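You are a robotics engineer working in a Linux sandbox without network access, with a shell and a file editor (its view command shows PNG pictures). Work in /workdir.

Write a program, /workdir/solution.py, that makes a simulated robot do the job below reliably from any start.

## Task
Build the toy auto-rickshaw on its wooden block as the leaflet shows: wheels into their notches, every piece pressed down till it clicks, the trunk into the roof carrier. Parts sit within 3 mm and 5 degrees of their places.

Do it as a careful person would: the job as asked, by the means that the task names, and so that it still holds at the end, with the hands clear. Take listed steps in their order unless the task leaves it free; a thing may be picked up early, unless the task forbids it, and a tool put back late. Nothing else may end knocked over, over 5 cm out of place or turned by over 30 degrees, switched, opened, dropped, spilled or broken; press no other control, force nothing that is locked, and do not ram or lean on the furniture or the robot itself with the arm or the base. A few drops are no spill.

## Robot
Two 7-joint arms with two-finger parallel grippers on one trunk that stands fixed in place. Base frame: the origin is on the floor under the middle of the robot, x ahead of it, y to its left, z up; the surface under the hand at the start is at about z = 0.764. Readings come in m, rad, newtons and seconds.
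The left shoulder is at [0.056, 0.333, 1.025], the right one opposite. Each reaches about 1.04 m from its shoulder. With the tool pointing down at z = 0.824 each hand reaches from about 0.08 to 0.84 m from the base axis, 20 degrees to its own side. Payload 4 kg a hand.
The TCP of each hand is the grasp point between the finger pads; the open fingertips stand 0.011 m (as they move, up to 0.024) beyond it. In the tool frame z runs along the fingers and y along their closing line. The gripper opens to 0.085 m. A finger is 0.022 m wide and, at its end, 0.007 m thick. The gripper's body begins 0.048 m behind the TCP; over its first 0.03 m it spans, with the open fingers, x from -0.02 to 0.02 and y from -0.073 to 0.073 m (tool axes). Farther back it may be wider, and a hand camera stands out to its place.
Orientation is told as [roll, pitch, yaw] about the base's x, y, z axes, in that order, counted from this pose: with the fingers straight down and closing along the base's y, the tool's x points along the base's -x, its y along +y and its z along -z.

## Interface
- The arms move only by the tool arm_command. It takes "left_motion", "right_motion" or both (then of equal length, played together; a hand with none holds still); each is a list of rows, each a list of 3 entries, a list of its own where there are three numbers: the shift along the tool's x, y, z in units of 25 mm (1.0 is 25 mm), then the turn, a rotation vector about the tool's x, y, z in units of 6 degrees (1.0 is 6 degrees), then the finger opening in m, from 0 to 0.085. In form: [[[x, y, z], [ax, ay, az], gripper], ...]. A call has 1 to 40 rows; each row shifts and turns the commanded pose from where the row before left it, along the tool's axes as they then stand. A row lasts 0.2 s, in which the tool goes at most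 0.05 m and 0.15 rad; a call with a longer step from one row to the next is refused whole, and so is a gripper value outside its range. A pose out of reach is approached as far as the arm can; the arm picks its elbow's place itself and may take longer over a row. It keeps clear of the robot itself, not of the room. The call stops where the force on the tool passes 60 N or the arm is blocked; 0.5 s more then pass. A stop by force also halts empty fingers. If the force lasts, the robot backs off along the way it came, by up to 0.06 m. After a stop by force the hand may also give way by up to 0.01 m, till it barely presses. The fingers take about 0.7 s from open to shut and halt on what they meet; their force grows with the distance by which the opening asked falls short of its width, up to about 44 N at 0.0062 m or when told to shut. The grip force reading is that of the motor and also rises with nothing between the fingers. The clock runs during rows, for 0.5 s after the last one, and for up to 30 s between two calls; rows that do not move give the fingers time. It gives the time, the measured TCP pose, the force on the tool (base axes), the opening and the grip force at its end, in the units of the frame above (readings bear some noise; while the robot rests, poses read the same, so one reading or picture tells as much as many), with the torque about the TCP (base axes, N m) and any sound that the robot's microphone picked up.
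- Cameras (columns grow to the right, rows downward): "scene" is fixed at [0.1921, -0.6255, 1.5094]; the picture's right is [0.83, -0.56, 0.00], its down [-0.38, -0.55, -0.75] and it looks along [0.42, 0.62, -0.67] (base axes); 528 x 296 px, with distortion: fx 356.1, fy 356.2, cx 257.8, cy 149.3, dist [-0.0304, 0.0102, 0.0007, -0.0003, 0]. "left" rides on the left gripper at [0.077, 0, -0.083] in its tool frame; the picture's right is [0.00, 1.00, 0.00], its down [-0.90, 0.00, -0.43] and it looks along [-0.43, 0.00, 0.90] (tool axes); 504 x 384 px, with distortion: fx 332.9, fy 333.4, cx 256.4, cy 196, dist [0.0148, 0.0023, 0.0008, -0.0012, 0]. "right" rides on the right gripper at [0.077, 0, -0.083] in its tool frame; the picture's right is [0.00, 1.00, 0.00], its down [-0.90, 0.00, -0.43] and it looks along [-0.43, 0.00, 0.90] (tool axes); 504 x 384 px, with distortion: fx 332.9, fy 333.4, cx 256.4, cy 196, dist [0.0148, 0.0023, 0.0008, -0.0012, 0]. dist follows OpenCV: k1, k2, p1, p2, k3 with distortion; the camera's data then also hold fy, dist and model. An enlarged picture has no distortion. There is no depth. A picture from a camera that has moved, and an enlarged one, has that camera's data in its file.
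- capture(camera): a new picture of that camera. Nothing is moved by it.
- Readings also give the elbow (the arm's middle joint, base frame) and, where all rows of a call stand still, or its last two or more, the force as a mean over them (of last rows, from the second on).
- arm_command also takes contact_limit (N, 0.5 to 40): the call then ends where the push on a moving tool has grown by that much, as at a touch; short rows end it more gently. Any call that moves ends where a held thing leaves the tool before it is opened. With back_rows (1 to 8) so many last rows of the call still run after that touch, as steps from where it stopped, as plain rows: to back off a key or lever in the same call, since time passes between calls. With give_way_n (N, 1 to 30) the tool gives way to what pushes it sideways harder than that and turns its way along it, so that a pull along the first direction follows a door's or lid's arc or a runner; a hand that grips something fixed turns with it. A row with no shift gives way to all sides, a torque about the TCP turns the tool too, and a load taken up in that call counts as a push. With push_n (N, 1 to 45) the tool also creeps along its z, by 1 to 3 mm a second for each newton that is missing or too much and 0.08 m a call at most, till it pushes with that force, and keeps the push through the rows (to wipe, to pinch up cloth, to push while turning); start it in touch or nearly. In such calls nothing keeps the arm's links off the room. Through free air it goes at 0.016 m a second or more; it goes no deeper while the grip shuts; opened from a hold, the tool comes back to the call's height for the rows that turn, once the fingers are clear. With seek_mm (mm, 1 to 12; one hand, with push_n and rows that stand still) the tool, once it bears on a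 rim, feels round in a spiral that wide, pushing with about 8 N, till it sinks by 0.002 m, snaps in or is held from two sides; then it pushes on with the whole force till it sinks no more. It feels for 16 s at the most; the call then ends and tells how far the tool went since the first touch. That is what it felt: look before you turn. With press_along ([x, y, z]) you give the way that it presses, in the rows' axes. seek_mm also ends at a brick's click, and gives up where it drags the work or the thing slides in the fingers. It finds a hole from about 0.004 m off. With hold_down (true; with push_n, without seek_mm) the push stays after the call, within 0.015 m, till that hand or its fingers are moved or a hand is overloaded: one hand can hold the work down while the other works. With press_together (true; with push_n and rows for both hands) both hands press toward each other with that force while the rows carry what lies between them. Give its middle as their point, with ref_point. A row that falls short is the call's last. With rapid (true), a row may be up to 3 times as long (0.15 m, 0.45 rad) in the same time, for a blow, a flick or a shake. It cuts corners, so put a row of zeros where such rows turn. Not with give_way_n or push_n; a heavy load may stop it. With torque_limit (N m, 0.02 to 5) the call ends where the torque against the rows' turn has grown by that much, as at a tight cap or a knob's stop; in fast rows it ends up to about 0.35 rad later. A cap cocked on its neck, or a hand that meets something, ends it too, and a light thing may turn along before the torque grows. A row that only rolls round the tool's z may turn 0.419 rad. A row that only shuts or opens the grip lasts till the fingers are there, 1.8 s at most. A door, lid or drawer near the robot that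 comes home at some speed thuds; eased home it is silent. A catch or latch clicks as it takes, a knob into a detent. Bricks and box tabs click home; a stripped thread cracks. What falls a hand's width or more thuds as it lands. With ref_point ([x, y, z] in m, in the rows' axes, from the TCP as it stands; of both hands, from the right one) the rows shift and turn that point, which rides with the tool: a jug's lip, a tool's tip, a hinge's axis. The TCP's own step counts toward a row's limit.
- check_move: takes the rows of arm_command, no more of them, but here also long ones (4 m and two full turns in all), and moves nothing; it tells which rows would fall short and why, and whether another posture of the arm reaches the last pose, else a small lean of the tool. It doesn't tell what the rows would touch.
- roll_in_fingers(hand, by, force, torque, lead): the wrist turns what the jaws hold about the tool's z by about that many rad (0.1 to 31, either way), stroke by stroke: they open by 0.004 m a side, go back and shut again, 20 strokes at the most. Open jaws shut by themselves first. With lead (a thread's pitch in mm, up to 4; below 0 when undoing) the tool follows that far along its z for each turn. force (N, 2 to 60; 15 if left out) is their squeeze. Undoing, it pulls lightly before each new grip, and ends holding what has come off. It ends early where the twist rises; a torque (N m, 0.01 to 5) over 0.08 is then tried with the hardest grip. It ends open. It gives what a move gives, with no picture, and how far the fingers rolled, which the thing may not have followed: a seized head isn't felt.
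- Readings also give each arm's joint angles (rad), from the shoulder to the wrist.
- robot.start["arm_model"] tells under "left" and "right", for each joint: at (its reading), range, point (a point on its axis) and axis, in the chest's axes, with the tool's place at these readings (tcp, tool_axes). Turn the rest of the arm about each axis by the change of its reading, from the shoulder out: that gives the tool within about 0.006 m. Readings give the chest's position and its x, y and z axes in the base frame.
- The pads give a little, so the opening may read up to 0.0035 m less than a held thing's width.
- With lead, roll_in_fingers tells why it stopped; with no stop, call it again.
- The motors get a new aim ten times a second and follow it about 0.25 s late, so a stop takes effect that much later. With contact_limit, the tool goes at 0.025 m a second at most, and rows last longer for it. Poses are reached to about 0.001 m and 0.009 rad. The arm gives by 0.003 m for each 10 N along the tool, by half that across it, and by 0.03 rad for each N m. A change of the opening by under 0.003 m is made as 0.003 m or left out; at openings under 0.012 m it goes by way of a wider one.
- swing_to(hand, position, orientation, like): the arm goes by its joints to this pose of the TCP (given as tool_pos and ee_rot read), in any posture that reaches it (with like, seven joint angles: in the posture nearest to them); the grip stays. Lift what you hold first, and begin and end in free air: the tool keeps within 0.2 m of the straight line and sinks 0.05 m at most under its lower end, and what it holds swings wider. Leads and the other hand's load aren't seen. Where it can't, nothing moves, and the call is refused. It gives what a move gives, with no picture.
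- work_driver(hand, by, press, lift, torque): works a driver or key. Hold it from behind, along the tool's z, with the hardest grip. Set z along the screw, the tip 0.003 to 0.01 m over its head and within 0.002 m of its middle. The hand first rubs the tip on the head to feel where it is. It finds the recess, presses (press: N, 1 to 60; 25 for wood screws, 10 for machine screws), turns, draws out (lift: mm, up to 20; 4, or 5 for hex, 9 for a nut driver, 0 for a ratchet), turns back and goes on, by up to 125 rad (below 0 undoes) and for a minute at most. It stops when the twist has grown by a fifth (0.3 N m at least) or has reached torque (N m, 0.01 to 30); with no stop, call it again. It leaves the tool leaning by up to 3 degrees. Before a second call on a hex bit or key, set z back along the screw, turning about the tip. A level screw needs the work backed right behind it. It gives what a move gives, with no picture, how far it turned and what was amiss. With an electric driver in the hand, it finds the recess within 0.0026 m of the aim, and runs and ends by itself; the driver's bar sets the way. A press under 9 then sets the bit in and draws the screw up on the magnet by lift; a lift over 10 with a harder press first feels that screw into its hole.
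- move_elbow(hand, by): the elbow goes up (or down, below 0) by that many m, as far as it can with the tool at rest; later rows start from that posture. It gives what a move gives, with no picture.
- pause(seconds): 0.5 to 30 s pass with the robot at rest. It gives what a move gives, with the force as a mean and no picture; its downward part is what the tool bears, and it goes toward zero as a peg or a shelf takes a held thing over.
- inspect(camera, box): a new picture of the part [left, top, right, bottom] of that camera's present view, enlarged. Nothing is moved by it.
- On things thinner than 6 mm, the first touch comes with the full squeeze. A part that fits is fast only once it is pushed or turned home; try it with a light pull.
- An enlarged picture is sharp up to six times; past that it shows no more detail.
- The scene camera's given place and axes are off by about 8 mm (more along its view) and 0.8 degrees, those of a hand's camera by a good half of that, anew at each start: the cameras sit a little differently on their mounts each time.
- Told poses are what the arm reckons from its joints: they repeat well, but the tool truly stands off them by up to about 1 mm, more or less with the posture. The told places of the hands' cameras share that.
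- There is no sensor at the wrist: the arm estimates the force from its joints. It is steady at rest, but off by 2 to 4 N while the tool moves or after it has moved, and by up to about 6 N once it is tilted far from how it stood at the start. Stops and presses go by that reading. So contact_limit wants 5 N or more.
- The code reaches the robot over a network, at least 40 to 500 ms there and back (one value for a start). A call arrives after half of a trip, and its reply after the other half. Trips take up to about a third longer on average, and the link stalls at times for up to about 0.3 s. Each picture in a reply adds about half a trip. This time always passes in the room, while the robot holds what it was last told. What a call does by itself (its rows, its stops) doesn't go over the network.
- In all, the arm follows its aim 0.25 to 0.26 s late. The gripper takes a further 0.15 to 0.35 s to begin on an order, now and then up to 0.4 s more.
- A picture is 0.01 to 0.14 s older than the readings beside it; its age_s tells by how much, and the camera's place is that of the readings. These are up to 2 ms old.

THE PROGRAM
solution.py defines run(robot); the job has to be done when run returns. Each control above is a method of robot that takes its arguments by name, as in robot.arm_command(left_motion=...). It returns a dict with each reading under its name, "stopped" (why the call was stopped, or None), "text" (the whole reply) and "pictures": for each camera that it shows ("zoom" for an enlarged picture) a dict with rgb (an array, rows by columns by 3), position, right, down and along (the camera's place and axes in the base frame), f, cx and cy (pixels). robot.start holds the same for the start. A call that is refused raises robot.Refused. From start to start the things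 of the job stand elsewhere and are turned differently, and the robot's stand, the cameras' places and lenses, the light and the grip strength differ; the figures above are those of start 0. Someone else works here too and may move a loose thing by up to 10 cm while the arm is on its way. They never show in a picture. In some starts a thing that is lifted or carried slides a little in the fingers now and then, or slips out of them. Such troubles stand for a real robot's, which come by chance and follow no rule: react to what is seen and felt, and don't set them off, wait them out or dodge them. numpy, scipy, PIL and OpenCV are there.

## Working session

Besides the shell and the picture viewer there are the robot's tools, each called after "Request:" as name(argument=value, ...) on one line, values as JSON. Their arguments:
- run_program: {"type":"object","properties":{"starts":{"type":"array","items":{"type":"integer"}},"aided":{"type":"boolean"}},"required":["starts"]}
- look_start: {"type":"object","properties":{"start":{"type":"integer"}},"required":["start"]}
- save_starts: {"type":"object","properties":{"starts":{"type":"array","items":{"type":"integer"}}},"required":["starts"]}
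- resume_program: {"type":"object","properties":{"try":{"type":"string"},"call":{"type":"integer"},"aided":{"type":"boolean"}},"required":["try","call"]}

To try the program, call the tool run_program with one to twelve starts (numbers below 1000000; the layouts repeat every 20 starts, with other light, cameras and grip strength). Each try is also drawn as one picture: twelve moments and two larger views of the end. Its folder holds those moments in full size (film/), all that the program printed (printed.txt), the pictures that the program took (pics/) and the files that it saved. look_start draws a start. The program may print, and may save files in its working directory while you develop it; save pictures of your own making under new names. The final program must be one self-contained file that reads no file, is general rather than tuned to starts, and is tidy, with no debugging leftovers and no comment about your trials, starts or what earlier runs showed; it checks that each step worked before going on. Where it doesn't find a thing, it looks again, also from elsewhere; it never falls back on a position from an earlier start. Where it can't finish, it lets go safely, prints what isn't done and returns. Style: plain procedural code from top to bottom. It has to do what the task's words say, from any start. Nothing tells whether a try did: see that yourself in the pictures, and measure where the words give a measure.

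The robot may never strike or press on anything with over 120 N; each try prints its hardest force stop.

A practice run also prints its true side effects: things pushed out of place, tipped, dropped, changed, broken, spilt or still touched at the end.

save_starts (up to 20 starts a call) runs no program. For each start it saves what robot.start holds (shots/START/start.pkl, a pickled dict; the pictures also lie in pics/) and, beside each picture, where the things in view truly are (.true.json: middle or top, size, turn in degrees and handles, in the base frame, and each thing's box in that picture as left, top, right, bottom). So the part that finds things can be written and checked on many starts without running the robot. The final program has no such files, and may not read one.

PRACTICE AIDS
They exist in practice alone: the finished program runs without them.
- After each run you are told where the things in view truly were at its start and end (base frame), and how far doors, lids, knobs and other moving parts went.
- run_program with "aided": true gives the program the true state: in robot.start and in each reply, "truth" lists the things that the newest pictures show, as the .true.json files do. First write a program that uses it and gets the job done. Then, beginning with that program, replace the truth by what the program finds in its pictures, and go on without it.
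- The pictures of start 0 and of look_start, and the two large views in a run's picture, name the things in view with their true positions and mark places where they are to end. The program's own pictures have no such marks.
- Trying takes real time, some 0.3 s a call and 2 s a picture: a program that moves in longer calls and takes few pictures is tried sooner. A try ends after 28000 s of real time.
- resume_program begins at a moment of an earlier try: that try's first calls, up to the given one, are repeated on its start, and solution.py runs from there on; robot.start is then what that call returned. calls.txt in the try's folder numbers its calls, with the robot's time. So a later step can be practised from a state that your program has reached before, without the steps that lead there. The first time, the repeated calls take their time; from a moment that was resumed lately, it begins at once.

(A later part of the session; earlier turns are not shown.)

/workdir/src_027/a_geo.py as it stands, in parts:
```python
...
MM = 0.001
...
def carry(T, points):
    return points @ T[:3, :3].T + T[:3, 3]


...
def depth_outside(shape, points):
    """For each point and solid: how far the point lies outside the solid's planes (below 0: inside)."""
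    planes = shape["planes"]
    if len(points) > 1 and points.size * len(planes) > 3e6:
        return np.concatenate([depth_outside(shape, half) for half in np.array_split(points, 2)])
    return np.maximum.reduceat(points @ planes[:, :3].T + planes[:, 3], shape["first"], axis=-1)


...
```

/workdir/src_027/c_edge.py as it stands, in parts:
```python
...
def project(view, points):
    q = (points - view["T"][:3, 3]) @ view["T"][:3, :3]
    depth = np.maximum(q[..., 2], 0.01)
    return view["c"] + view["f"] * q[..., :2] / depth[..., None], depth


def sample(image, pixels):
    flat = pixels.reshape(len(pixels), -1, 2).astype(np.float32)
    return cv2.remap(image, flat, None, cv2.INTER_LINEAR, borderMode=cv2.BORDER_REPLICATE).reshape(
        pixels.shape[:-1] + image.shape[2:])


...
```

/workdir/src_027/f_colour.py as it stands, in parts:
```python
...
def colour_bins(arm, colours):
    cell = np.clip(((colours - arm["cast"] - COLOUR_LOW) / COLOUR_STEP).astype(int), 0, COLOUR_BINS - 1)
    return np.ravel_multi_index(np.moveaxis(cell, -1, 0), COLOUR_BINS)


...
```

```bash
cd /workdir && cat src/0_head.py src/e_cam.py src/f_colour.py src/g_scan.py src/h_cal.py; sed -n '/^def build_shape/,/^def /p' src/a_geo.py; grep -n "cache" -A1 src/*.py | grep def
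```

```text
"""Builds the toy auto-rickshaw on its wooden block, piece by piece in the leaflet's order.

Every piece is known by a small model of convex solids. The hand cameras find the pieces by fitting these models to
their pictures; a planner chooses hand and grasp, if need be with a stop on the board for a new grip; each piece is
pushed home till it clicks and is then checked by sight.
"""

import functools
import itertools

import cv2
import numpy as np
from scipy.ndimage import gaussian_filter
from scipy.optimize import least_squares
from scipy.spatial import ConvexHull, cKDTree
from scipy.spatial.transform import Rotation

# ---------------------------------------------------------------- the hand cameras

CAMERA_PLACE = np.array([0.077, 0, -0.083])


def camera_pose(picture):
    axes = Rotation.from_matrix(np.array([picture["right"], picture["down"], picture["along"]]).T)
    return rigid(axes.as_matrix(), picture["position"])


def steady_tool(arm, told):
    """The tool's pose as the camera's told pose gives it, which is steadier than the reading."""
    return shifted(told, -arm["told_offset"]) @ inverse(arm["told_mount"])


def place_view(arm, view, others=()):
    """Gives the view its camera's pose and what is in its way: its own fingers and other (shape, pose) things."""
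    tool = steady_tool(arm, view["told"])
    view["T"] = tool @ arm["mount"]
    view["blockers"] = [(dict(shape, shrink=-MM), T) for shape, T in [(finger_shape(round(view["width"])), tool), *others]]
    view["free"] = cv2.erode(1 - silhouette(view, view["blockers"]), np.ones((7, 7)))


def take_picture(job, hand, points=None, margin=0.01):
    """A picture of the camera's whole view, or enlarged to show the points with a margin round them."""
    arm = job[hand]
    lens = arm["lens"]
    corners = np.array([[0, 0], lens["size"]])
    if points is not None:
        pixels, depth = project(dict(lens, T=arm["tool"] @ arm["mount"]), points)
        low, high = np.clip([pixels.min(0), pixels.max(0)], *corners)
        share = ((high - low + 2 * margin * lens["f"] / depth.mean()) / lens["size"]).max()
        half = lens["size"] * np.clip(share, 1 / 6, 1) / 2
        middle = np.clip((low + high) / 2, half, lens["size"] - half)
        corners = np.array([middle - half, middle + half])
    return enlarge(job, hand, corners)


def enlarge(job, hand, corners):
    arm = job[hand]
    picture = job["robot"].inspect(camera=hand, box=np.round(corners).astype(int).ravel().tolist())["pictures"]["zoom"]
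    told = camera_pose(picture)
    arm["pairs"].append((arm["reading"], told))
    view = dict(make_view(picture), hand=hand, told=told, width=arm["width"])
    arm["tool"] = steady_tool(arm, told)
    place_view(arm, view, hand_things(job, OTHER[hand])[:2])
    return view


def match_told_poses(arm):
    """Finds how the camera's told pose follows from the tool's reading: by its mount and a fixed shift."""
    pairs = arm["pairs"]
    turn = Rotation.from_matrix([(inverse(tool) @ told)[:3, :3] for tool, told in pairs]).mean().as_matrix()
    arm["told_mount"] = rigid(turn, CAMERA_PLACE)
    arm["told_offset"] = np.mean([told[:3, 3] - carry(tool, CAMERA_PLACE) for tool, told in pairs], 0)


def viewpoints(job, hand, target, sight, distance):
    """Reachable tool poses that look at the target along the line of sight, with their postures and strains."""
    mount = job[hand]["mount"]
    sight = unit(np.array(sight, float))
    aim = rotation(turn_between(mount[:3, :3] @ unit(np.array([0, -0.17, 1])), sight))
    tools = np.array([rigid(R, target - sight * distance - R @ mount[:3, 3])
                      for R in about(sight, np.arange(0, 360, 20)) @ aim])
    joints, strain = postures(hand, tools)
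    strain += np.where(tools[:, 2, 2] < -0.55, 1 + tools[:, 2, 2], np.inf)
    return tools[strain < np.inf], joints[strain < np.inf], strain[strain < np.inf]


def go_to_viewpoint(job, hand, target, sight, distance):
    tools, joints, strain = viewpoints(job, hand, target, sight, distance)
    effort = strain + 0.25 * np.abs(joints[:, 6] - job[hand]["joints"][6])
    things = obstacles(job)
    for tool in tools[np.argsort(effort)][:6]:
        if hand_clearance(tool, job[hand]["opening"], things, 0.02) >= 0.02 and travel(job, hand, tool, rest=2):
            return True
    return False
# ---------------------------------------------------------------- colours

# For each colour: brightness and its spread, hue (the two colour differences), spread along and across that hue.
PAINTS = dict(green=(4.3, 0.5, -0.92, 0.18, 0.38, 0.13), black=(4.0, 0.45, 0.06, 0.05, 0.1, 0.05),
              red=(4.3, 0.45, 1.3, 0.61, 0.33, 0.08), yellow=(4.4, 0.45, 0.4, 1.55, 0.5, 0.16),
              blue=(4.6, 0.45, -0.46, -0.62, 0.2, 0.08), white=(5.25, 0.3, 0.01, 0.02, 0.05, 0.04),
              grey=(4.9, 0.4, 0.01, 0.01, 0.06, 0.04), tan=(4.6, 0.4, 0.58, 0.68, 0.15, 0.05),
              chrome=(4.9, 0.5, 0.15, 0.18, 0.3, 0.08), wood=(4.7, 0.3, 0.39, 0.51, 0.07, 0.04),
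              walnut=(4.45, 0.3, 0.44, 0.44, 0.1, 0.04), paper=(5.25, 0.25, 0.04, 0.12, 0.06, 0.04))
COLOUR_LOW, COLOUR_STEP, COLOUR_BINS = np.array([2.6, -1.8, -1.3]), np.array([0.25, 0.04, 0.04]), np.array([13, 100, 100])


def colour_bins(arm, colours):
    cell = np.clip(((colours - arm["cast"] - COLOUR_LOW) / COLOUR_STEP).astype(int), 0, COLOUR_BINS - 1)
    return np.ravel_multi_index(np.moveaxis(cell, -1, 0), COLOUR_BINS)


def learn_cast(job, hand, views):
    """Takes the camera's colour cast from the grey frame."""
    shape, T = job["shapes"]["frame"], job["poses"]["frame"]
    seen = []
    for view in views:
        points = carry(T, visible_skin(shape, carry(inverse(T), view["T"][:3, 3]), 200)[0])
        seen.append(sample(view["image"], project(view, points[in_sight(view, points, [])])[0]))
    job[hand]["cast"] = np.median(np.vstack(seen), 0) * [0, 1, 1]


def ground_of(job, view, without=()):
    """For each pixel: 0 where it shows the board or what lies on it, 1 beside the board, 2 under a known thing."""
    ground = 1 - silhouette(view, [(job["shapes"]["board"], job["poses"]["board"])])
    ground[silhouette(view, known_things(job, ["board", *without])) >= view["free"]] = 2
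    return ground


def learn_backdrop(job, hand, views):
    """Tabulates, on and beside the board, how much each pixel colour speaks for each paint (from -1 to 1)."""
    arm = job[hand]
    counts = np.zeros(3 * COLOUR_BINS.prod())
    for view in views:
        cells = colour_bins(arm, view["image"]) + ground_of(job, view).astype(int) * COLOUR_BINS.prod()
        counts += np.bincount(cells.ravel(), minlength=len(counts))
    counts = gaussian_filter(counts.reshape(3, *COLOUR_BINS)[:2], (0, 1.2, 0.8, 0.8)).reshape(2, -1)
    usual = counts / counts.sum(1, keepdims=True) + 0.03 / COLOUR_BINS.prod()
    light, *hue = (np.indices(COLOUR_BINS).reshape(3, -1) + 0.5) * COLOUR_STEP[:, None] + COLOUR_LOW[:, None]
    table = []
    for colour in COLOURS:
        level, spread, a, b, along, across = PAINTS[colour]
        u, v = unit(np.array([[a, b], [-b, a]])) @ (np.array(hue) - [[a], [b]])
        paint = np.exp(-0.5 * (((light - level) / spread) ** 2 + (u / along) ** 2 + (v / across) ** 2))
        table.append(np.minimum(np.log10(0.1 + paint / paint.sum() / usual), 1))
    arm["evidence"] = np.array(table, np.float32)


def colour_evidence(job, view, pixels, paints, colours=None):
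    """How much the view's pixels speak for the paints."""
    arm = job[view["hand"]]
    if "beside" not in view:
        view["beside"] = 1 - silhouette(view, [(job["shapes"]["board"], job["poses"]["board"])])
    colours = sample(view["image"], pixels) if colours is None else colours
    return arm["evidence"][paints, sample(view["beside"], pixels), colour_bins(arm, colours)]
# ---------------------------------------------------------------- searching a picture for a shape

EDGE_BINS = 8


def colour_probes(shape, eye, edges, count):
    """Points on the shape's skin and just outside its outline, the colours that they test and their signs."""
    inside, paints, _ = visible_skin(shape, eye, count)
    outside = edges["p"] + edges["out"] * np.clip(shape["reach"] / 25, 2 * MM, 10 * MM)
    rim = np.flatnonzero(edges["outline"] & ~hidden(shape, eye, eye + (outside - eye) * 2))
    k, rim = np.arange(count) % len(inside), rim[np.linspace(0, len(rim) - 1, count).astype(int)]
    return np.r_[inside[k], outside[rim]], np.r_[paints[k], edges["colour"][rim]], np.repeat([1, -1], count)


@functools.cache
def outlooks(model):
    """What the shape shows toward each of many directions: samples of its edges and of its colours."""
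    shape = shape_of(model)
    directions = sphere_points(150)
    count = int(np.clip(shape["reach"] / MM, 50, 120))
    table = []
    for eye in shape["middle"] + 0.4 * directions:
        edges = visible_edges(shape, eye)
        firm = np.flatnonzero(~edges["soft"])
        e = firm[np.linspace(0, len(firm) - 1, count).astype(int)]
        weights = np.where(edges["outline"][e], 1.0, 0.5)
        probes, paints, signs = colour_probes(shape, eye, edges, 36)
        table.append((edges["p"][e] - shape["middle"], edges["along"][e], weights / weights.sum(),
                      probes - shape["middle"], paints, signs / len(signs)))
    return directions, *map(np.array, zip(*table))


def from_above(view, centre, pitch, half):
    """The view as a camera at the same place would show it that looks straight down, round the centre."""
    height = view["T"][2, 3] - centre[2]
    above = dict(T=rigid(POINTING_DOWN, view["T"][:3, 3]), f=height / pitch, c=np.zeros(2), size=np.full(2, 2 * half + 1))
    above["c"] = half - project(above, centre)[0]
    steps = np.arange(-half, half + 1) * pitch
    ground = centre + np.stack(np.broadcast_arrays(-steps, steps[:, None], 0), -1)
    pixels, depth = project(view, ground)
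    blur = 0.45 * pitch * view["f"] / height
    image = cv2.GaussianBlur(view["image"], (0, 0), np.sqrt(blur ** 2 - 0.5)) if blur > 0.8 else view["image"]
    above["image"] = sample(image, pixels)
    above["ground"], above["pixels"] = ground, pixels
    above["valid"] = ((pixels > 0) & (pixels < view["size"] - 1)).all(2) & (sample(view["free"], pixels) > 0) & (depth > 0.03)
    return above


def edge_maps(above):
    """For each direction across an edge: how much such an edge stands out near each pixel."""
    gx, gy = (cv2.Sobel(above["image"], -1, *d, scale=0.25) for d in ((1, 0), (0, 1)))
    xx, yy, xy = (gx * gx).sum(2), (gy * gy).sum(2), (gx * gy).sum(2)
    angle = np.arctan2(2 * xy, xx - yy) / 2
    strength = (xx + yy) / (xx + yy + 0.25 ** 2) * cv2.erode(above["valid"].astype(np.float32), np.ones((3, 3)))
    maps = []
    for k in range(EDGE_BINS):
        response = (strength * np.cos(angle - k * np.pi / EDGE_BINS) ** 6).astype(np.float32)
        maps.append(cv2.GaussianBlur(response, (0, 0), 1.0) - 0.7 * cv2.GaussianBlur(response, (0, 0), 5.0))
    return np.array(maps)


def gather(maps, layers, pixels, weights, reach):
    """For each hypothesis and each shift up to reach pixels, the weighted sum of the maps at its points."""
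    size = maps.shape[1]
    x, y = np.clip(np.round(pixels).astype(int) - reach, 0, size - 2 * reach - 1).transpose(2, 0, 1)
    windows = np.lib.stride_tricks.sliding_window_view(maps, (2 * reach + 1,) * 2, axis=(1, 2))
    total = np.zeros((len(x),) + windows.shape[3:], np.float32)
    for k in range(x.shape[1]):
        total += windows[layers[:, k], y[:, k], x[:, k]] * weights[:, k, None, None].astype(np.float32)
    return total


def colour_maps(job, view, above, paints=np.arange(len(COLOURS))):
    return colour_evidence(job, view, above["pixels"], paints[:, None, None], above["image"]) * above["valid"]


def scan(job, model, view, centre, turns, pitch, reach):
    """For each turn of the shape, its best pose within reach pixels of the centre and that pose's merit."""
    shape = shape_of(model)
    directions, points, along, weights, probes, paints, signs = outlooks(model)
    above = from_above(view, centre, pitch, int(1.2 * shape["reach"] / pitch) + reach + 5)
    side = (unit(view["T"][:3, 3] - centre) @ turns @ directions.T).argmax(1)
    points, along, probes = (v[side] @ turns.swapaxes(1, 2) for v in (points, along, probes))
    pixels = project(above, centre + points)[0]
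    dx, dy = (project(above, centre + points + along * MM)[0] - pixels).transpose(2, 0, 1)
    layers = np.round(np.arctan2(dx, -dy) / np.pi * EDGE_BINS).astype(int) % EDGE_BINS
    merit = gather(edge_maps(above), layers, pixels, weights[side], reach)
    if "evidence" in job[view["hand"]]:
        pixels = project(above, centre + probes)[0]
        merit += 0.5 * gather(colour_maps(job, view, above), paints[side], pixels, signs[side], reach)
    best = merit.reshape(len(turns), -1).argmax(1)
    y, x = np.subtract(np.unravel_index(best, merit.shape[1:]), reach) * pitch
    poses = np.tile(np.eye(4), (len(turns), 1, 1))
    poses[:, :3, :3] = turns
    poses[:, :3, 3] = centre + np.c_[-x, y, 0 * x] - turns @ shape["middle"]
    return poses, merit.max((1, 2))
# ---------------------------------------------------------------- calibrating the hand cameras

def edge_agreement(shape, T, view, blockers):
    """The share of the shape's visible edges that the picture bears out, and their number."""
    edges = edges_in_view(shape, T, view, blockers, 300)
    if len(edges["p"]) < 8:
        return 0.0, 0
    _, _, gap, strength, scale = measure_edges(edges, T, view, 2 * MM)
    hit = strength * np.exp(-0.5 * (gap / np.maximum(0.5 * MM, 0.8 / scale)) ** 2)
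    return hit.sum() / np.where(edges["soft"], 0.15, 1.0).sum(), len(hit)


def solve_mounts(job, marks):
    """Sets the frame's pose and the cameras' mounts so that each mark falls where its camera saw it.

    A mark is (hand, tool pose, points of the frame, the same in the camera); with no tool pose they are the hand's own."""
    start = job["poses"]["frame"]

    def unpack(x):
        changes = [rigid(rotation(y[3:]), y[:3]) for y in x.reshape(3, 6)]
        return start @ changes[2], {hand: job[hand]["told_mount"] @ change for hand, change in zip(HANDS, changes)}

    def misses(x):
        frame, mounts = unpack(x)
        result = [x[:12] / np.tile(np.repeat([0.006, 0.01], 3), 2)]
        for hand, tool, points, seen in marks:
            q = carry(inverse(mounts[hand]) if tool is None else inverse(tool @ mounts[hand]) @ frame, points)
            result.append((q[:, :2] * seen[:, 2:] / q[:, 2:] - seen[:, :2]).ravel() / MM)
        return np.concatenate(result)

    fit = least_squares(misses, np.zeros(18), loss="soft_l1", f_scale=0.5, x_scale=MM)
    job["poses"]["frame"], mounts = unpack(fit.x)
    for hand in HANDS:
        job[hand]["mount"] = mounts[hand]
    return np.quantile(np.abs(fit.fun[12:]), 0.9)


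def frame_in_view(job, view, slack):
    """How well and at which pose the view shows the frame, which may seem off by the slack (mm) in any direction."""
    frame, T = job["shapes"]["frame"], job["poses"]["frame"]
    block, middle = [(job["shapes"]["board"], T)], carry(T, frame["middle"])
    sight, turns = unit(middle - view["T"][:3, 3]), about(EZ, np.arange(-4, 5)) @ T[:3, :3]
    fits = []
    for depth in np.arange(-slack, slack + 1, 6):
        poses, merit = scan(job, frame_model, view, middle + sight * depth * MM, turns, 1.5 * MM, slack) if slack else ([T], [1])
        found = refine_pose(frame, poses[np.argmax(merit)], [view], block, (3, 2, 1.5, 1, 1, 1))
        fits.append((edge_agreement(frame, found, view, block)[0], found))
    return max(fits, key=score_of)


def calibrate(job, close, wide):
    """Finds how the cameras truly sit from pictures of the frame and of the open fingers; tells whether all agree."""
    frame, pads = job["shapes"]["frame"], shape_of(open_pads_model, 1.5)
    for round_, slack in enumerate((18, 6, 6, 0, 0)):
        block, marks = [(job["shapes"]["board"], job["poses"]["frame"])], []
        for view in close + wide * (round_ > 1):
            if len(edges_in_view(frame, job["poses"]["frame"], view, block)["p"]) < 250:
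                continue
            score, T = frame_in_view(job, view, slack)
            if score > 0.45:
                points = edges_in_view(frame, T, view, [], 60)["p"]
                tool = steady_tool(job[view["hand"]], view["told"])
                marks.append((view["hand"], tool, points, carry(inverse(view["T"]) @ T, points)))
        enough = all(sum(mark[0] == hand for mark in marks) >= 3 for hand in HANDS)
        for hand in HANDS if round_ > 2 else ():
            views = [dict(view, T=job[hand]["mount"], blockers=[]) for view in wide if view["hand"] == hand]
            T = refine_pose(pads, np.eye(4), views, (), (3, 2, 1.5, 1, 0.7, 0.5), np.diag([0, 0, 0, 1e12, 1e12, 1e12]))
            if views and edge_agreement(pads, T, views[0], [])[0] > 0.4:
                points = edges_in_view(pads, T, views[0], [])["p"]
                marks += [(hand, None, points, carry(inverse(views[0]["T"]) @ T, points))] * 3
        if not marks:
            return False
        miss = solve_mounts(job, marks)
        for view in close + wide:
            place_view(job[view["hand"]], view)
    return enough and miss < 1
def build_shape(solids, rims=(), pitch=2.0):
    """Joins solids into a shape with sample points on its outer edges and on its skin."""
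    planes = [s["planes"] - [0, 0, 0, s["radius"]] for s in solids]
    shape = dict(planes=np.vstack(planes), first=np.cumsum([0] + [len(p) for p in planes[:-1]]),
                 radii=np.array([s["radius"] for s in solids]), colours=np.array([s["colour"] for s in solids]))
    shape["plane_radii"] = np.repeat(shape["radii"], [len(p) for p in planes])
    shape["outlines"] = [np.unique(np.vstack([s["corners"] + s["radius"] * d for d in (EX, EY, EZ, -EX, -EY, -EZ)]), axis=0)
                         for s in solids]
    corners = np.vstack(shape["outlines"])
    shape["hull"] = corners[ConvexHull(corners).vertices]
    shape["bounds"] = np.array([corners.min(0), corners.max(0)])
    shape["middle"] = shape["bounds"].mean(0)
    shape["reach"] = np.linalg.norm(corners - shape["middle"], axis=1).max()

    rows = []
    groups = [(s["edges"], s["radius"], s["colour"], 0) for s in solids] + [(rims, 0.0, solids[0]["colour"], 1)]
    for edges, radius, colour, is_rim in groups:
        for a, b, n1, n2 in edges:
            length = np.linalg.norm(b - a)
            count = max(1, int(length / (pitch * MM)))
            if length > 1.4 * MM:
                rows += [[*(a + (b - a) * (k + 0.5) / count), *((b - a) / length), *n1, *n2, radius, colour, is_rim]
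                         for k in range(count)]
    rows = np.array(rows)
    p, along, n1, n2 = np.split(rows[:, :12], 4, axis=1)
    radius, colour, is_rim = rows[:, 12], rows[:, 13].astype(int), rows[:, 14] > 0
    outer = p + unit(n1 + n2) * radius[:, None]
    keep = depth_outside(shape, outer).min(1) > -0.1 * MM - 0.3 * radius
    shape["probes"] = np.vstack([corners, outer[keep & ~is_rim]])
    covered = np.ones(len(p), bool)
    for n, other in ((n1, n2), (n2, n1)):
        beyond = unit(other - n * (other * n).sum(1, keepdims=True)) * 0.4 * MM
        under = depth_outside(shape, p + beyond - n * 0.1 * MM) < 0
        open_above = depth_outside(shape, p + beyond + n * 0.1 * MM).min(1) > 0
        seam = (under & (shape["colours"] == colour[:, None])).any(1) & open_above & ((n * other).sum(1) < 0.9)
        keep &= ~seam | (radius > 0)
        covered &= depth_outside(shape, p - beyond + n * 0.1 * MM).min(1) < 0
    keep = (keep & (~covered | (radius > 0))) | is_rim
    shape["edge"] = dict(p=p[keep], along=along[keep], n1=n1[keep], n2=n2[keep], radius=radius[keep],
                         colour=colour[keep], rim=is_rim[keep], sharp=(n1 * n2).sum(1)[keep] < 0.85)

    random = np.random.default_rng(0)
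    skin = []
    for s in solids:
        a, b, c = s["facets"].transpose(1, 0, 2)
        area = np.linalg.norm(np.cross(b - a, c - a), axis=1) / 2
        pick = random.choice(len(area), int(area.sum() / (pitch * MM) ** 2) + 1, p=area / area.sum())
        w = random.dirichlet(np.ones(3), len(pick))
        n = s["facet_normals"][pick]
        skin.append(np.c_[(s["facets"][pick] * w[:, :, None]).sum(1) + n * s["radius"], n, np.full(len(n), s["colour"])])
    skin = random.permutation(np.vstack(skin))
    skin = skin[depth_outside(shape, skin[:, :3] + skin[:, 3:6] * 0.2 * MM).min(1) > 0]
    shape["skin"] = dict(p=skin[:, :3], n=skin[:, 3:6], colour=skin[:, 6].astype(int), lot=random.random(len(skin)),
                         area=(pitch * MM) ** 2)
    return shape


def hidden(shape, eye, points, shrink=0.25 * MM):
src/b_models.py-187-def shape_of(model, pitch=2.0):
src/b_models.py-192-def vehicle_shape(names):
src/b_models.py-221-def finger_shape(opening):
src/f_world.py-8-def keep_out_zones():
src/g_scan.py-16-def outlooks(model):
src/i_find.py-92-def all_turns(name):
src/k_grasp.py-7-def grasps_of(name):
src/k_grasp.py-37-def rests_of(name):
src/k_grasp.py-196-    def meeting(hand, first, last):
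src/k_grasp.py-269-    def stops(r):
src/k_grasp.py-278-    def best_stop(hand, r, t, g):
```

```bash
cd /workdir && cat src/j_survey.py; sed -n '/^def load_dump/,$p' h.py; grep -n "def edge_maps" -A22 src/*.py | cut -d- -f3-
```

```text
# ---------------------------------------------------------------- looking the table over

def slanted(azimuth, tilt):
    """The direction that points down, leaning by the tilt toward the azimuth (degrees)."""
    return about(EZ, azimuth) @ about(EY, -tilt) @ -EZ


def levelled(T):
    return rigid(about(EZ, np.degrees(np.arctan2(T[1, 0] - T[0, 1], T[0, 0] + T[1, 1]))), T[:3, 3])


def stiffness_of(shift, lift, tilt, spin):
    """Ties a fit to its start, by how far it may be off: sideways and in height (mm), in tilt and spin (degrees)."""
    return np.diag(1 / np.r_[np.array([shift, shift, lift]) * MM, np.radians([tilt, tilt, spin])] ** 2) * 8


def find_frame(job):
    """Looks for the frame from one place after another."""
    for x, y in ((0.55, 0), (0.55, -0.25), (0.55, 0.25), (0.72, 0), (0.4, 0), (0.55, -0.45), (0.55, 0.45)):
        hand, centre = "left" if y > 0 else "right", np.array([x, y, job["table"] + 0.033])
        if go_to_viewpoint(job, hand, centre, -EZ, 0.44):
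            view = take_picture(job, hand)
            poses, merit = scan(job, frame_model, view, centre, about(EZ, np.arange(0, 360, 3)), 3 * MM, 55)
            if merit.max() > 0.22:
                job["poses"]["frame"] = job["poses"]["board"] = poses[merit.argmax()]
                return True
    return False


def survey(job, hand):
    """Pictures from above of this hand's half of the board and of the table round it."""
    board, views = job["poses"]["board"], []
    side = np.sign(board[1, 0]) * SIDE[hand]
    for x, y in ((120, -30), (120, 190), (360, 190), (360, -30)):
        target = carry(board, np.array([side * x, y, TABLE_TOP]) * MM)
        outward = np.degrees(np.arctan2(*(target - shoulder(hand))[1::-1]))
        if any(go_to_viewpoint(job, hand, target, slanted(outward, tilt), 0.40) for tilt in (0, 15, 30)):
            views.append(take_picture(job, hand))
    return views


def frame_pictures(job, hand):
    """Close pictures of the frame from five sides."""
    frame, views = job["poses"]["frame"], []
    outward = np.degrees(np.arctan2(*(frame[:3, 3] - shoulder(hand))[1::-1]))
    for azimuth, tilt in ((0, 0), (75, 35), (0, 42), (-75, 35), (180, 18)):
        if go_to_viewpoint(job, hand, frame[:3, 3], slanted(outward + azimuth, tilt), 0.27):
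            views.append(take_picture(job, hand, carry(frame, job["shapes"]["frame"]["hull"]), 0.02))
    return views


def leaflet_picture(job, hand):
    board = job["poses"]["board"]
    target, behind = carry(board, np.array([0, 300, 30]) * MM), np.degrees(np.arctan2(board[1, 1], board[0, 1]))
    reached = any(go_to_viewpoint(job, hand, target, slanted(behind - 30 * SIDE[hand], tilt), 0.5) for tilt in (35, 45, 25))
    return [take_picture(job, hand)] if reached else []


def find_leaflet(job, views):
    """Finds the leaflet that stands behind the board, so that the hands keep off it.

    Its plane is the one on which the views show the same print; its edges then tell where it stands in that plane."""
    shape, board = job["shapes"]["leaflet"], job["poses"]["board"]
    sheet = np.array([(x, y, 0) for x in range(-180, 181, 9) for y in range(20, 250, 9)]) * MM
    planes = [board @ offset(0, y, TABLE_TOP) @ rigid(about(EZ, yaw) @ about(EX, 60))
              for y in range(210, 380, 2) for yaw in range(-15, 16)]
    points = np.array([carry(T, sheet) for T in planes])
    prints = []
    for view in views:
        grey = view["image"][..., 0]
        detail = np.tanh(8 * (cv2.GaussianBlur(grey, (0, 0), 1.5) - cv2.GaussianBlur(grey, (0, 0), 6))) * view["free"]
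        prints.append(sample(np.pad(detail[1:-1, 1:-1], 1), project(view, points)[0]))
    plane = planes[(np.sum(prints, 0) ** 2 - np.sum(np.square(prints), 0)).sum(1).argmax()]
    T = max((plane @ offset(x, 0, 0) for x in range(-160, 161, 4)), key=lambda T: judge(job, "leaflet", T, views))
    T = refine_pose(shape, T, views, (), (4, 3, 3, 2), stiffness_of(5, 1, 0.3, 1))
    if judge(job, "leaflet", T, views) > 0.15:
        job["poses"]["leaflet"] = T


def get_bearings(job):
    """Finds the frame, calibrates the cameras on it and surveys the table; tells whether that worked."""
    for hand in HANDS:
        job[hand]["mount"] = job[hand]["told_mount"]
    park(job, "left")
    if not find_frame(job):
        return False
    job["poses"].update({name: job["poses"]["board"] @ entry["pocket"] for name, entry in KIT.items()})
    close, wide, ahead = [], [], []
    for hand in ("right", "left"):
        close += frame_pictures(job, hand)
        ahead += leaflet_picture(job, hand)
        wide += survey(job, hand)
        match_told_poses(job[hand])
    for view in close + wide + ahead:
        place_view(job[view["hand"]], view)
    if not calibrate(job, close, wide + ahead):
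        return False
    frame = job["poses"]["frame"] = levelled(job["poses"]["frame"])
    board = refine_pose(job["shapes"]["board"], frame, wide, known_things(job, ["board"]), (6, 5, 4, 3, 2, 2),
                        stiffness_of(0.5, 0.05, 0.01, 2))
    job["poses"]["board"], job["table"] = levelled(board), board[2, 3] + TABLE_TOP * MM
    job["poses"].update({name: job["poses"]["board"] @ entry["pocket"] for name, entry in KIT.items()})
    for hand in HANDS:
        learn_cast(job, hand, [view for view in close if view["hand"] == hand])
        learn_backdrop(job, hand, [view for view in wide if view["hand"] == hand])
    find_leaflet(job, ahead)
    job["survey"] = wide + ahead
    for name in KIT:
        T = refine_pose(job["shapes"][name], job["poses"][name], wide, known_things(job, [name]), (3, 2, 1.5, 1),
                        stiffness_of(2, 0.3, 0.2, 1))
        if judge(job, name, T, wide) > 0.33:
            job["poses"][name] = T
        else:
            del job["poses"][name]
    return True


def nearer_hands(place):
    return sorted(HANDS, key=lambda hand: np.linalg.norm(place - shoulder(hand)))


def close_pictures(job, hand, name, centre, count=3):
    """Enlarged pictures of the room round the centre, from sides that lie well apart and have a free view."""
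    radius, things = job["shapes"][name]["reach"] + 0.012, known_things(job, [name])
    points = centre + sphere_points(40) * radius * [0.5, 0.5, 0.1]
    distance = 0.2 + radius
    sights = np.array([-EZ] + [slanted(azimuth, tilt) for azimuth in range(0, 360, 30) for tilt in (25, 45)])
    merit = []
    for sight in sights:
        strain = viewpoints(job, hand, centre, sight, distance)[2]
        eye = rigid(rotation(turn_between(EZ, sight)), centre - sight * distance)
        free = in_sight(dict(job[hand]["lens"], T=eye), points, things).mean()
        merit.append(2 * free - 0.3 * strain.min() if len(strain) else -np.inf)
    merit, views, apart = np.array(merit), [], np.full(len(sights), 1.0)
    while len(views) < count and merit.max() > 0.6:
        k = (merit + apart).argmax()
        merit[k] = -np.inf
        if go_to_viewpoint(job, hand, centre, sights[k], distance):
            views.append(take_picture(job, hand, centre + sphere_points(40) * radius, 0))
            apart = np.minimum(apart, np.linalg.norm(sights - sights[k], axis=1))
    return views


def study(job, name, centre):
    """Looks closely at a place where the piece may lie; if it does, notes its pose."""
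    for hand in nearer_hands(centre):
        set_opening(job, hand, WIDEST)
        views = close_pictures(job, hand, name, centre)
        if len(views) > 1:
            score, T = fit_anywise(job, name, centre, views, 10)
            if score > 0.38:
                job["poses"][name] = T
            return score > 0.38
    return False


def locate(job, name, views, centres=None):
    """Searches the wide views for the piece, by its colours or at the given centres, and checks the likeliest places."""
    job["poses"].pop(name, None)
    guesses = []
    for centre in colour_spots(job, name, views)[:4] if centres is None else centres:
        if showing := views_of(job, name, centre, views):
            guesses.append(fit_anywise(job, name, centre, showing, 4))
            if guesses[-1][0] > 0.55:
                break
    guesses.sort(key=score_of, reverse=True)
    return any(study(job, name, carry(T, job["shapes"][name]["middle"])) for score, T in guesses[:3] if score > 0.25)


def landing(job, name, point):
    """Where the piece's middle would come to rest if it fell straight down from the point."""
    reach = job["shapes"][name]["reach"]
    tops = np.vstack([carry(T, shape["skin"]["p"]) for shape, T in known_things(job, [name])])
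    under = (np.linalg.norm(tops[:, :2] - point[:2], axis=1) < 0.3 * reach) & (tops[:, 2] < point[2])
    return np.r_[point[:2], min(point[2], tops[under, 2].max(initial=job["table"]) + 0.5 * reach)]


def search_vehicle(job, name, near):
    """Looks for a piece that has fallen onto or into the vehicle, beginning near a point."""
    frame, step = job["poses"]["frame"], max(20, 0.7 * job["shapes"][name]["reach"] / MM)
    hand, views = nearer_hands(frame[:3, 3])[0], []
    set_opening(job, hand, WIDEST)
    for azimuth, tilt in ((0, 0), (0, 40), (90, 30), (-90, 30), (180, 20)):
        if go_to_viewpoint(job, hand, frame[:3, 3] + EZ * 0.04, slanted(azimuth, tilt), 0.32):
            views.append(take_picture(job, hand))
    grid = np.array(list(itertools.product(np.arange(-125, 125, step), np.arange(-50, 70, step), (60, 160)))) * MM
    centres = np.unique(np.round([landing(job, name, point) for point in carry(frame, grid)], 3), axis=0)
    return locate(job, name, views, centres[np.argsort(np.linalg.norm(centres - near, axis=1))])


def look_around(job, centre):
    """Wide pictures from three sides of the place where a piece was last seen."""
    hand, views = nearer_hands(centre)[0], []
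    target = np.r_[centre[:2], job["table"]]
    outward = np.degrees(np.arctan2(*(target - shoulder(hand))[1::-1]))
    set_opening(job, hand, WIDEST)
    for azimuth, tilt in ((-60, 25), (0, 12), (60, 25), (0, 35)):
        if len(views) < 3 and go_to_viewpoint(job, hand, target, slanted(outward + azimuth, tilt), 0.36):
            views.append(take_picture(job, hand))
    return views


def recheck(job, views):
    """Forgets the loose pieces that the views should show but don't, for a falling piece may have knocked them away."""
    for name in [name for name in KIT if name in job["poses"] and name not in job["fitted"]]:
        shape, T, others = job["shapes"][name], job["poses"][name], known_things(job, [name])
        skins = [visible_skin(shape, carry(inverse(T), view["T"][:3, 3]), 60)[0] for view in views]
        showing = [view for view, skin in zip(views, skins) if in_sight(view, carry(T, skin), others).mean() > 0.7]
        found = refine_pose(shape, T, showing, others, (3, 2, 1.5, 1), stiffness_of(2, 0.3, 0.2, 1))
        if showing and judge(job, name, found, showing) < 0.3:
            forget(job, name, T)


def search(job, name):
    """Finds a piece whose place is not known: under where it was last seen, round there, all over the table, on the vehicle."""
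    last = landing(job, name, job["last_seen"].get(name, (job["poses"]["board"] @ KIT[name]["pocket"])[:3, 3]))
    views = look_around(job, last)
    recheck(job, views)
    if study(job, name, last) or locate(job, name, views):
        return True
    views = []
    for hand in HANDS:
        set_opening(job, hand, WIDEST)
        views += survey(job, hand) + leaflet_picture(job, hand)
    recheck(job, views)
    return locate(job, name, views) or search_vehicle(job, name, last)


def recover(job, name):
    """Searches for the piece and for the others that turn out to have moved; tells whether the piece was found."""
    known = list(job["poses"])
    for _ in range(2):
        if name not in job["poses"]:
            search(job, name)
        for other in [other for other in known if other not in job["poses"]]:
            known.remove(other)
            search(job, other)
    return name in job["poses"]
def load_dump(run,start):
    D=pickle.load(open(f'/workdir/runs/{run}_start{start}/dump.pkl','rb'))
    job=dict(table=D['table'],poses=dict(D['poses']),fitted=[],survey=[],clicks=0,shapes={n:shape_of(e['model']) for n,e in KIT.items()})
    job['shapes'].update(frame=shape_of(frame_model),board=shape_of(board_model,4.0),leaflet=shape_of(leaflet_model,6.0))
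    job['shapes']['vehicle']=job['shapes']['frame']; job['last_seen']={}
    for h in HANDS: job[h]=dict(D[h],holds=None,shunned=[])
    class Lazy(dict):
        def __missing__(s,i):
            p=D['pics'][i]
            v=dict(make_view(dict(rgb=cv2.imdecode(p['jpg'],1),f=p['f'],cx=p['c'][0],cy=p['c'][1])),hand=p['hand'],told=p['told'],width=min(85,p['width']),id=i,poses=p['poses'],holds=p['holds'],grip=p['grip'])
            v['other']=p.get('other'); v['fitted']=p.get('fitted')
            place_view(job[p['hand']],v,[(x,p['other'][0]) for x in hand_shapes(p['other'][1])] if 'other' in p else ()); s[i]=v; return v
    V=Lazy(); job['survey']=[V[i] for i in D['survey']]; job['npics']=len(D['pics'])
    keep=job['poses']; job['poses']={n:keep['board']@e['pocket'] for n,e in KIT.items()}|{n:keep[n] for n in('board','frame')}
    for h in HANDS if D["survey"] else (): learn_backdrop(job,h,[v for v in job["survey"][:-2] if v["hand"]==h])
    job['poses']=keep
    return job,V
def fmt(job,a):
    D=inverse(job['poses']['board'])@a
    return '<%.1f %.1f %.1f|%.1f %.1f %.1f>'%(*D[:3,3]*1000,*Rotation.from_matrix(D[:3,:3]).as_euler('xyz',degrees=True))
src/g_scan.py:49:def edge_maps(above):
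    """For each direction across an edge: how much such an edge stands out near each pixel."""
    gx, gy = (cv2.Sobel(above["image"], -1, *d, scale=0.25) for d in ((1, 0), (0, 1)))
    xx, yy, xy = (gx * gx).sum(2), (gy * gy).sum(2), (gx * gy).sum(2)
    angle = np.arctan2(2 * xy, xx - yy) / 2
    strength = (xx + yy) / (xx + yy + 0.25 ** 2) * cv2.erode(above["valid"].astype(np.float32), np.ones((3, 3)))
    maps = []
    for k in range(EDGE_BINS):
        response = (strength * np.cos(angle - k * np.pi / EDGE_BINS) ** 6).astype(np.float32)
        maps.append(cv2.GaussianBlur(response, (0, 0), 1.0) - 0.7 * cv2.GaussianBlur(response, (0, 0), 5.0))
    return np.array(maps)


def gather(maps, layers, pixels, weights, reach):
    """For each hypothesis and each shift up to reach pixels, the weighted sum of the maps at its points."""
    size = maps.shape[1]
    x, y = np.clip(np.round(pixels).astype(int) - reach, 0, size - 2 * reach - 1).transpose(2, 0, 1)
    windows = np.lib.stride_tricks.sliding_window_view(maps, (2 * reach + 1,) * 2, axis=(1, 2))
    total = np.zeros((len(x),) + windows.shape[3:], np.float32)
    for k in range(x.shape[1]):
        total += windows[layers[:, k], y[:, k], x[:, k]] * weights[:, k, None, None].astype(np.float32)
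    return total
```

```bash
cd /workdir && sed -n '/^def depth_outside/,/^def /p' src/a_geo.py; grep -n '"rgb"\|rgb=' src/*.py | cut -c1-170; grep -n "vehicle_shape" src/*.py | cut -c1-120
```

```text
def depth_outside(shape, points):
    """For each point and solid: how far the point lies outside the solid's planes (below 0: inside)."""
    planes = shape["planes"]
    if len(points) > 1 and points.size * len(planes) > 3e6:
        return np.concatenate([depth_outside(shape, half) for half in np.array_split(points, 2)])
    return np.maximum.reduceat(points @ planes[:, :3].T + planes[:, 3], shape["first"], axis=-1)


def build_shape(solids, rims=(), pitch=2.0):
src/c_edge.py:5:    r, g, b = cv2.split(np.log(cv2.GaussianBlur(picture["rgb"].astype(np.float32), (0, 0), 0.7) + 14))
src/c_edge.py:6:    return dict(T=camera, f=picture["f"], c=np.array([picture["cx"], picture["cy"]]), rgb=picture["rgb"],
src/f_world.py:26:                           size=np.array(picture["rgb"].shape[1::-1]))
src/b_models.py:192:def vehicle_shape(names):
src/l_work.py:321:            job["shapes"]["vehicle"] = vehicle_shape(fast_pieces(job))
```

```bash
cd /workdir && python - <<'E'
def sub(f,a,b):
    s=open(f).read(); assert s.count(a)==1,(f,a,s.count(a)); open(f,'w').write(s.replace(a,b))
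sub('src/b_models.py','@functools.cache\ndef vehicle_shape','def vehicle_shape')
sub('src/a_geo.py','''        skin.append(np.c_[(s["facets"][pick] * w[:, :, None]).sum(1) + n * s["radius"], n, np.full(len(n), s["colour"])])
    skin = random.permutation(np.vstack(skin))
    skin = skin[depth_outside(shape, skin[:, :3] + skin[:, 3:6] * 0.2 * MM).min(1) > 0]
''','''        p = (s["facets"][pick] * w[:, :, None]).sum(1) + n * s["radius"]
        skin.append(np.c_[p, n, np.full(len(n), s["colour"])][depth_outside(shape, p + n * 0.2 * MM).min(1) > 0])
    skin = random.permutation(np.vstack(skin))
''')
sub('src/a_geo.py','> 3e6:','> 2e6:')
sub('src/f_colour.py','np.array(table, np.float32)','np.array(table, np.float16)')
sub('src/f_colour.py','''colour_bins(arm, colours)]

''' if False else '''    return arm["evidence"][paints, sample(view["beside"], pixels), colour_bins(arm, colours)]''','''    return arm["evidence"][paints, sample(view["beside"], pixels), colour_bins(arm, colours)].astype(np.float32)''')
sub('src/j_survey.py','''    points = np.array([carry(T, sheet) for T in planes])
    prints = []
    for view in views:
        grey = view["image"][..., 0]
        detail = np.tanh(8 * (cv2.GaussianBlur(grey, (0, 0), 1.5) - cv2.GaussianBlur(grey, (0, 0), 6))) * view["free"]
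        prints.append(sample(np.pad(detail[1:-1, 1:-1], 1), project(view, points)[0]))
    plane = planes[(np.sum(prints, 0) ** 2 - np.sum(np.square(prints), 0)).sum(1).argmax()]
''','''    details = []
    for view in views:
        grey = view["image"][..., 0]
        detail = np.tanh(8 * (cv2.GaussianBlur(grey, (0, 0), 1.5) - cv2.GaussianBlur(grey, (0, 0), 6))) * view["free"]
        details.append(np.pad(detail[1:-1, 1:-1], 1))

    def likeness(T):
        prints = [sample(detail, project(view, carry(T, sheet))[0]) for view, detail in zip(views, details)]
        return (np.sum(prints, 0) ** 2 - np.sum(np.square(prints), 0)).sum()

    plane = max(planes, key=likeness)
''')
E
grep -n '"evidence"\]' src/*.py | cut -c1-160; sed -n 1,10p src/c_edge.py
sed -i "s/^find_leaflet(job,job\['survey'\]\[-2:\]); mark('leaflet')/L=job['poses']['leaflet']; t=time.time(); find_leaflet(job,job['survey'][-2:]); print(distance_between(L,job['poses']['leaflet']),time.time()-t); mark('leaflet')/; s/plan_move(job,name); mark/V.clear(); plan_move(job,name); mark/" t44.py; OMP_NUM_THREADS=1 timeout 550 python t44.py 2>&1 | awk 'NR<9 || NR%5==0 || NR>38'
```

```text
src/f_colour.py:51:    arm["evidence"] = np.array(table, np.float16)
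src/f_colour.py:60:    return arm["evidence"][paints, sample(view["beside"], pixels), colour_bins(arm, colours)].astype(np.float32)
# ---------------------------------------------------------------- fitting a shape's edges to pictures

def make_view(picture, camera=None):
    """A picture with its camera's pose, as brightness and two colour differences on a log scale."""
    r, g, b = cv2.split(np.log(cv2.GaussianBlur(picture["rgb"].astype(np.float32), (0, 0), 0.7) + 14))
    return dict(T=camera, f=picture["f"], c=np.array([picture["cx"], picture["cy"]]), rgb=picture["rgb"],
                size=np.array(r.shape[::-1]), image=cv2.merge([(r + g + b) / 3, 1.5 * (r - g), 1.2 * ((r + g) / 2 - b)]))


def project(view, points):
imports 92
harness 96
load                         rss 190 traced 77 peak 114
{'rgb': ((383, 504, 3), dtype('uint8')), 'image': ((383, 504, 3), dtype('float32')), 'free': ((383, 504), dtype('uint8'))}
0.0014156392163744977 5.470909118652344
leaflet                      rss 191 traced 77 peak 82
outlooks                     rss 191 traced 79 peak 81
vehicle                      rss 203 traced 83 peak 92
vehicle                      rss 207 traced 87 peak 96
 find                        rss 214 traced 96 peak 147
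 find                        rss 225 traced 104 peak 155
 plan handlebar              rss 244 traced 111 peak 123
 plan cowl                   rss 269 traced 121 peak 142
vehicle                      rss 273 traced 129 peak 146
vehicle                      rss 283 traced 132 peak 153
 plan roof carrier           rss 283 traced 133 peak 145
vehicle                      rss 290 traced 136 peak 160
 plan trunk                  rss 290 traced 135 peak 148
```

```bash
cd /workdir && python st.py 027 | awk '/^[a-z]/{p=$0;next} {n=gsub(/\(/,"("); if (n>3 || /DROP|insX|pickX|NOPATH|NONE|CRASH|search/) print p":"$0}' | cut -c1-260; grep -n "60 N\|passed\|blocked" runs/027_start234/log.txt | head -5 | cut -c1-200
```

```text
rear axle:   227 DROP insX search search (0 0.7 0.8) 
front wheel:   222 pickX search stop (-24.1 -76.6 -2.6) (0.4 0.5 0) 
floor:   232 DROP insX search (0.6 0 3.5) P10(0 1.0 0.9)* 
driver seat:   239 pickX search stop set (0.4 -0.1 2.9) P23(-0.5 0.1 -1.3)* 
rear shell:   237 DROP insX search DROP insX search search (0.1 -0.3 2.7) P9(-0.4 0 1.1) tip P22* 
cowl:   231 NONE search stop set stop (59.8 -52.4 -0.1) (-0.3 1.2 3.5) P8(0 1.6 1.5) tip P24* 
right door:   227 (1.6 -1.0 5.6) (1.1 -0.9 5.6) (0.5 2.2 8.8) (1.6 -2.0 3.1) P16(1.6 -1.5 1.5)* 
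left door:   229 DROP insX search HO (0.3 -0.5 2.9) P15(0.6 0.3 0.3)* 
left door:   237 HO (0.5 0.7 8.8) (0.2 0.2 9.1) (0.6 1.5 9.5) P6 (1.1 -2.3 6.9) (-0.8 1.5 5.9) (1.6 -0.5 5.3) (0 0.6 4.6) P17(0 0.9 0.2)* 
canopy:   233 DROP insX search (-1.0 -0.5 3.4) P5(-0.8 -0.2 0.6) tip P12* 
roof carrier:   237 pickX search (0.1 0.1 6.6) P33(-0.7 1.2 -0.6)* 
roof carrier:   239 (-0.6 0 7.6) (0 -0.1 7.4) (0.6 2.2 7.9) (-0.5 -1.3 6.6) P30(-0.3 -0.8 0)* 
269:1218     ! stopped in row 5 (left hand): the force on the tool passed its limit at 60 N (the readings are from after the stop); the commanded heard: snap
```

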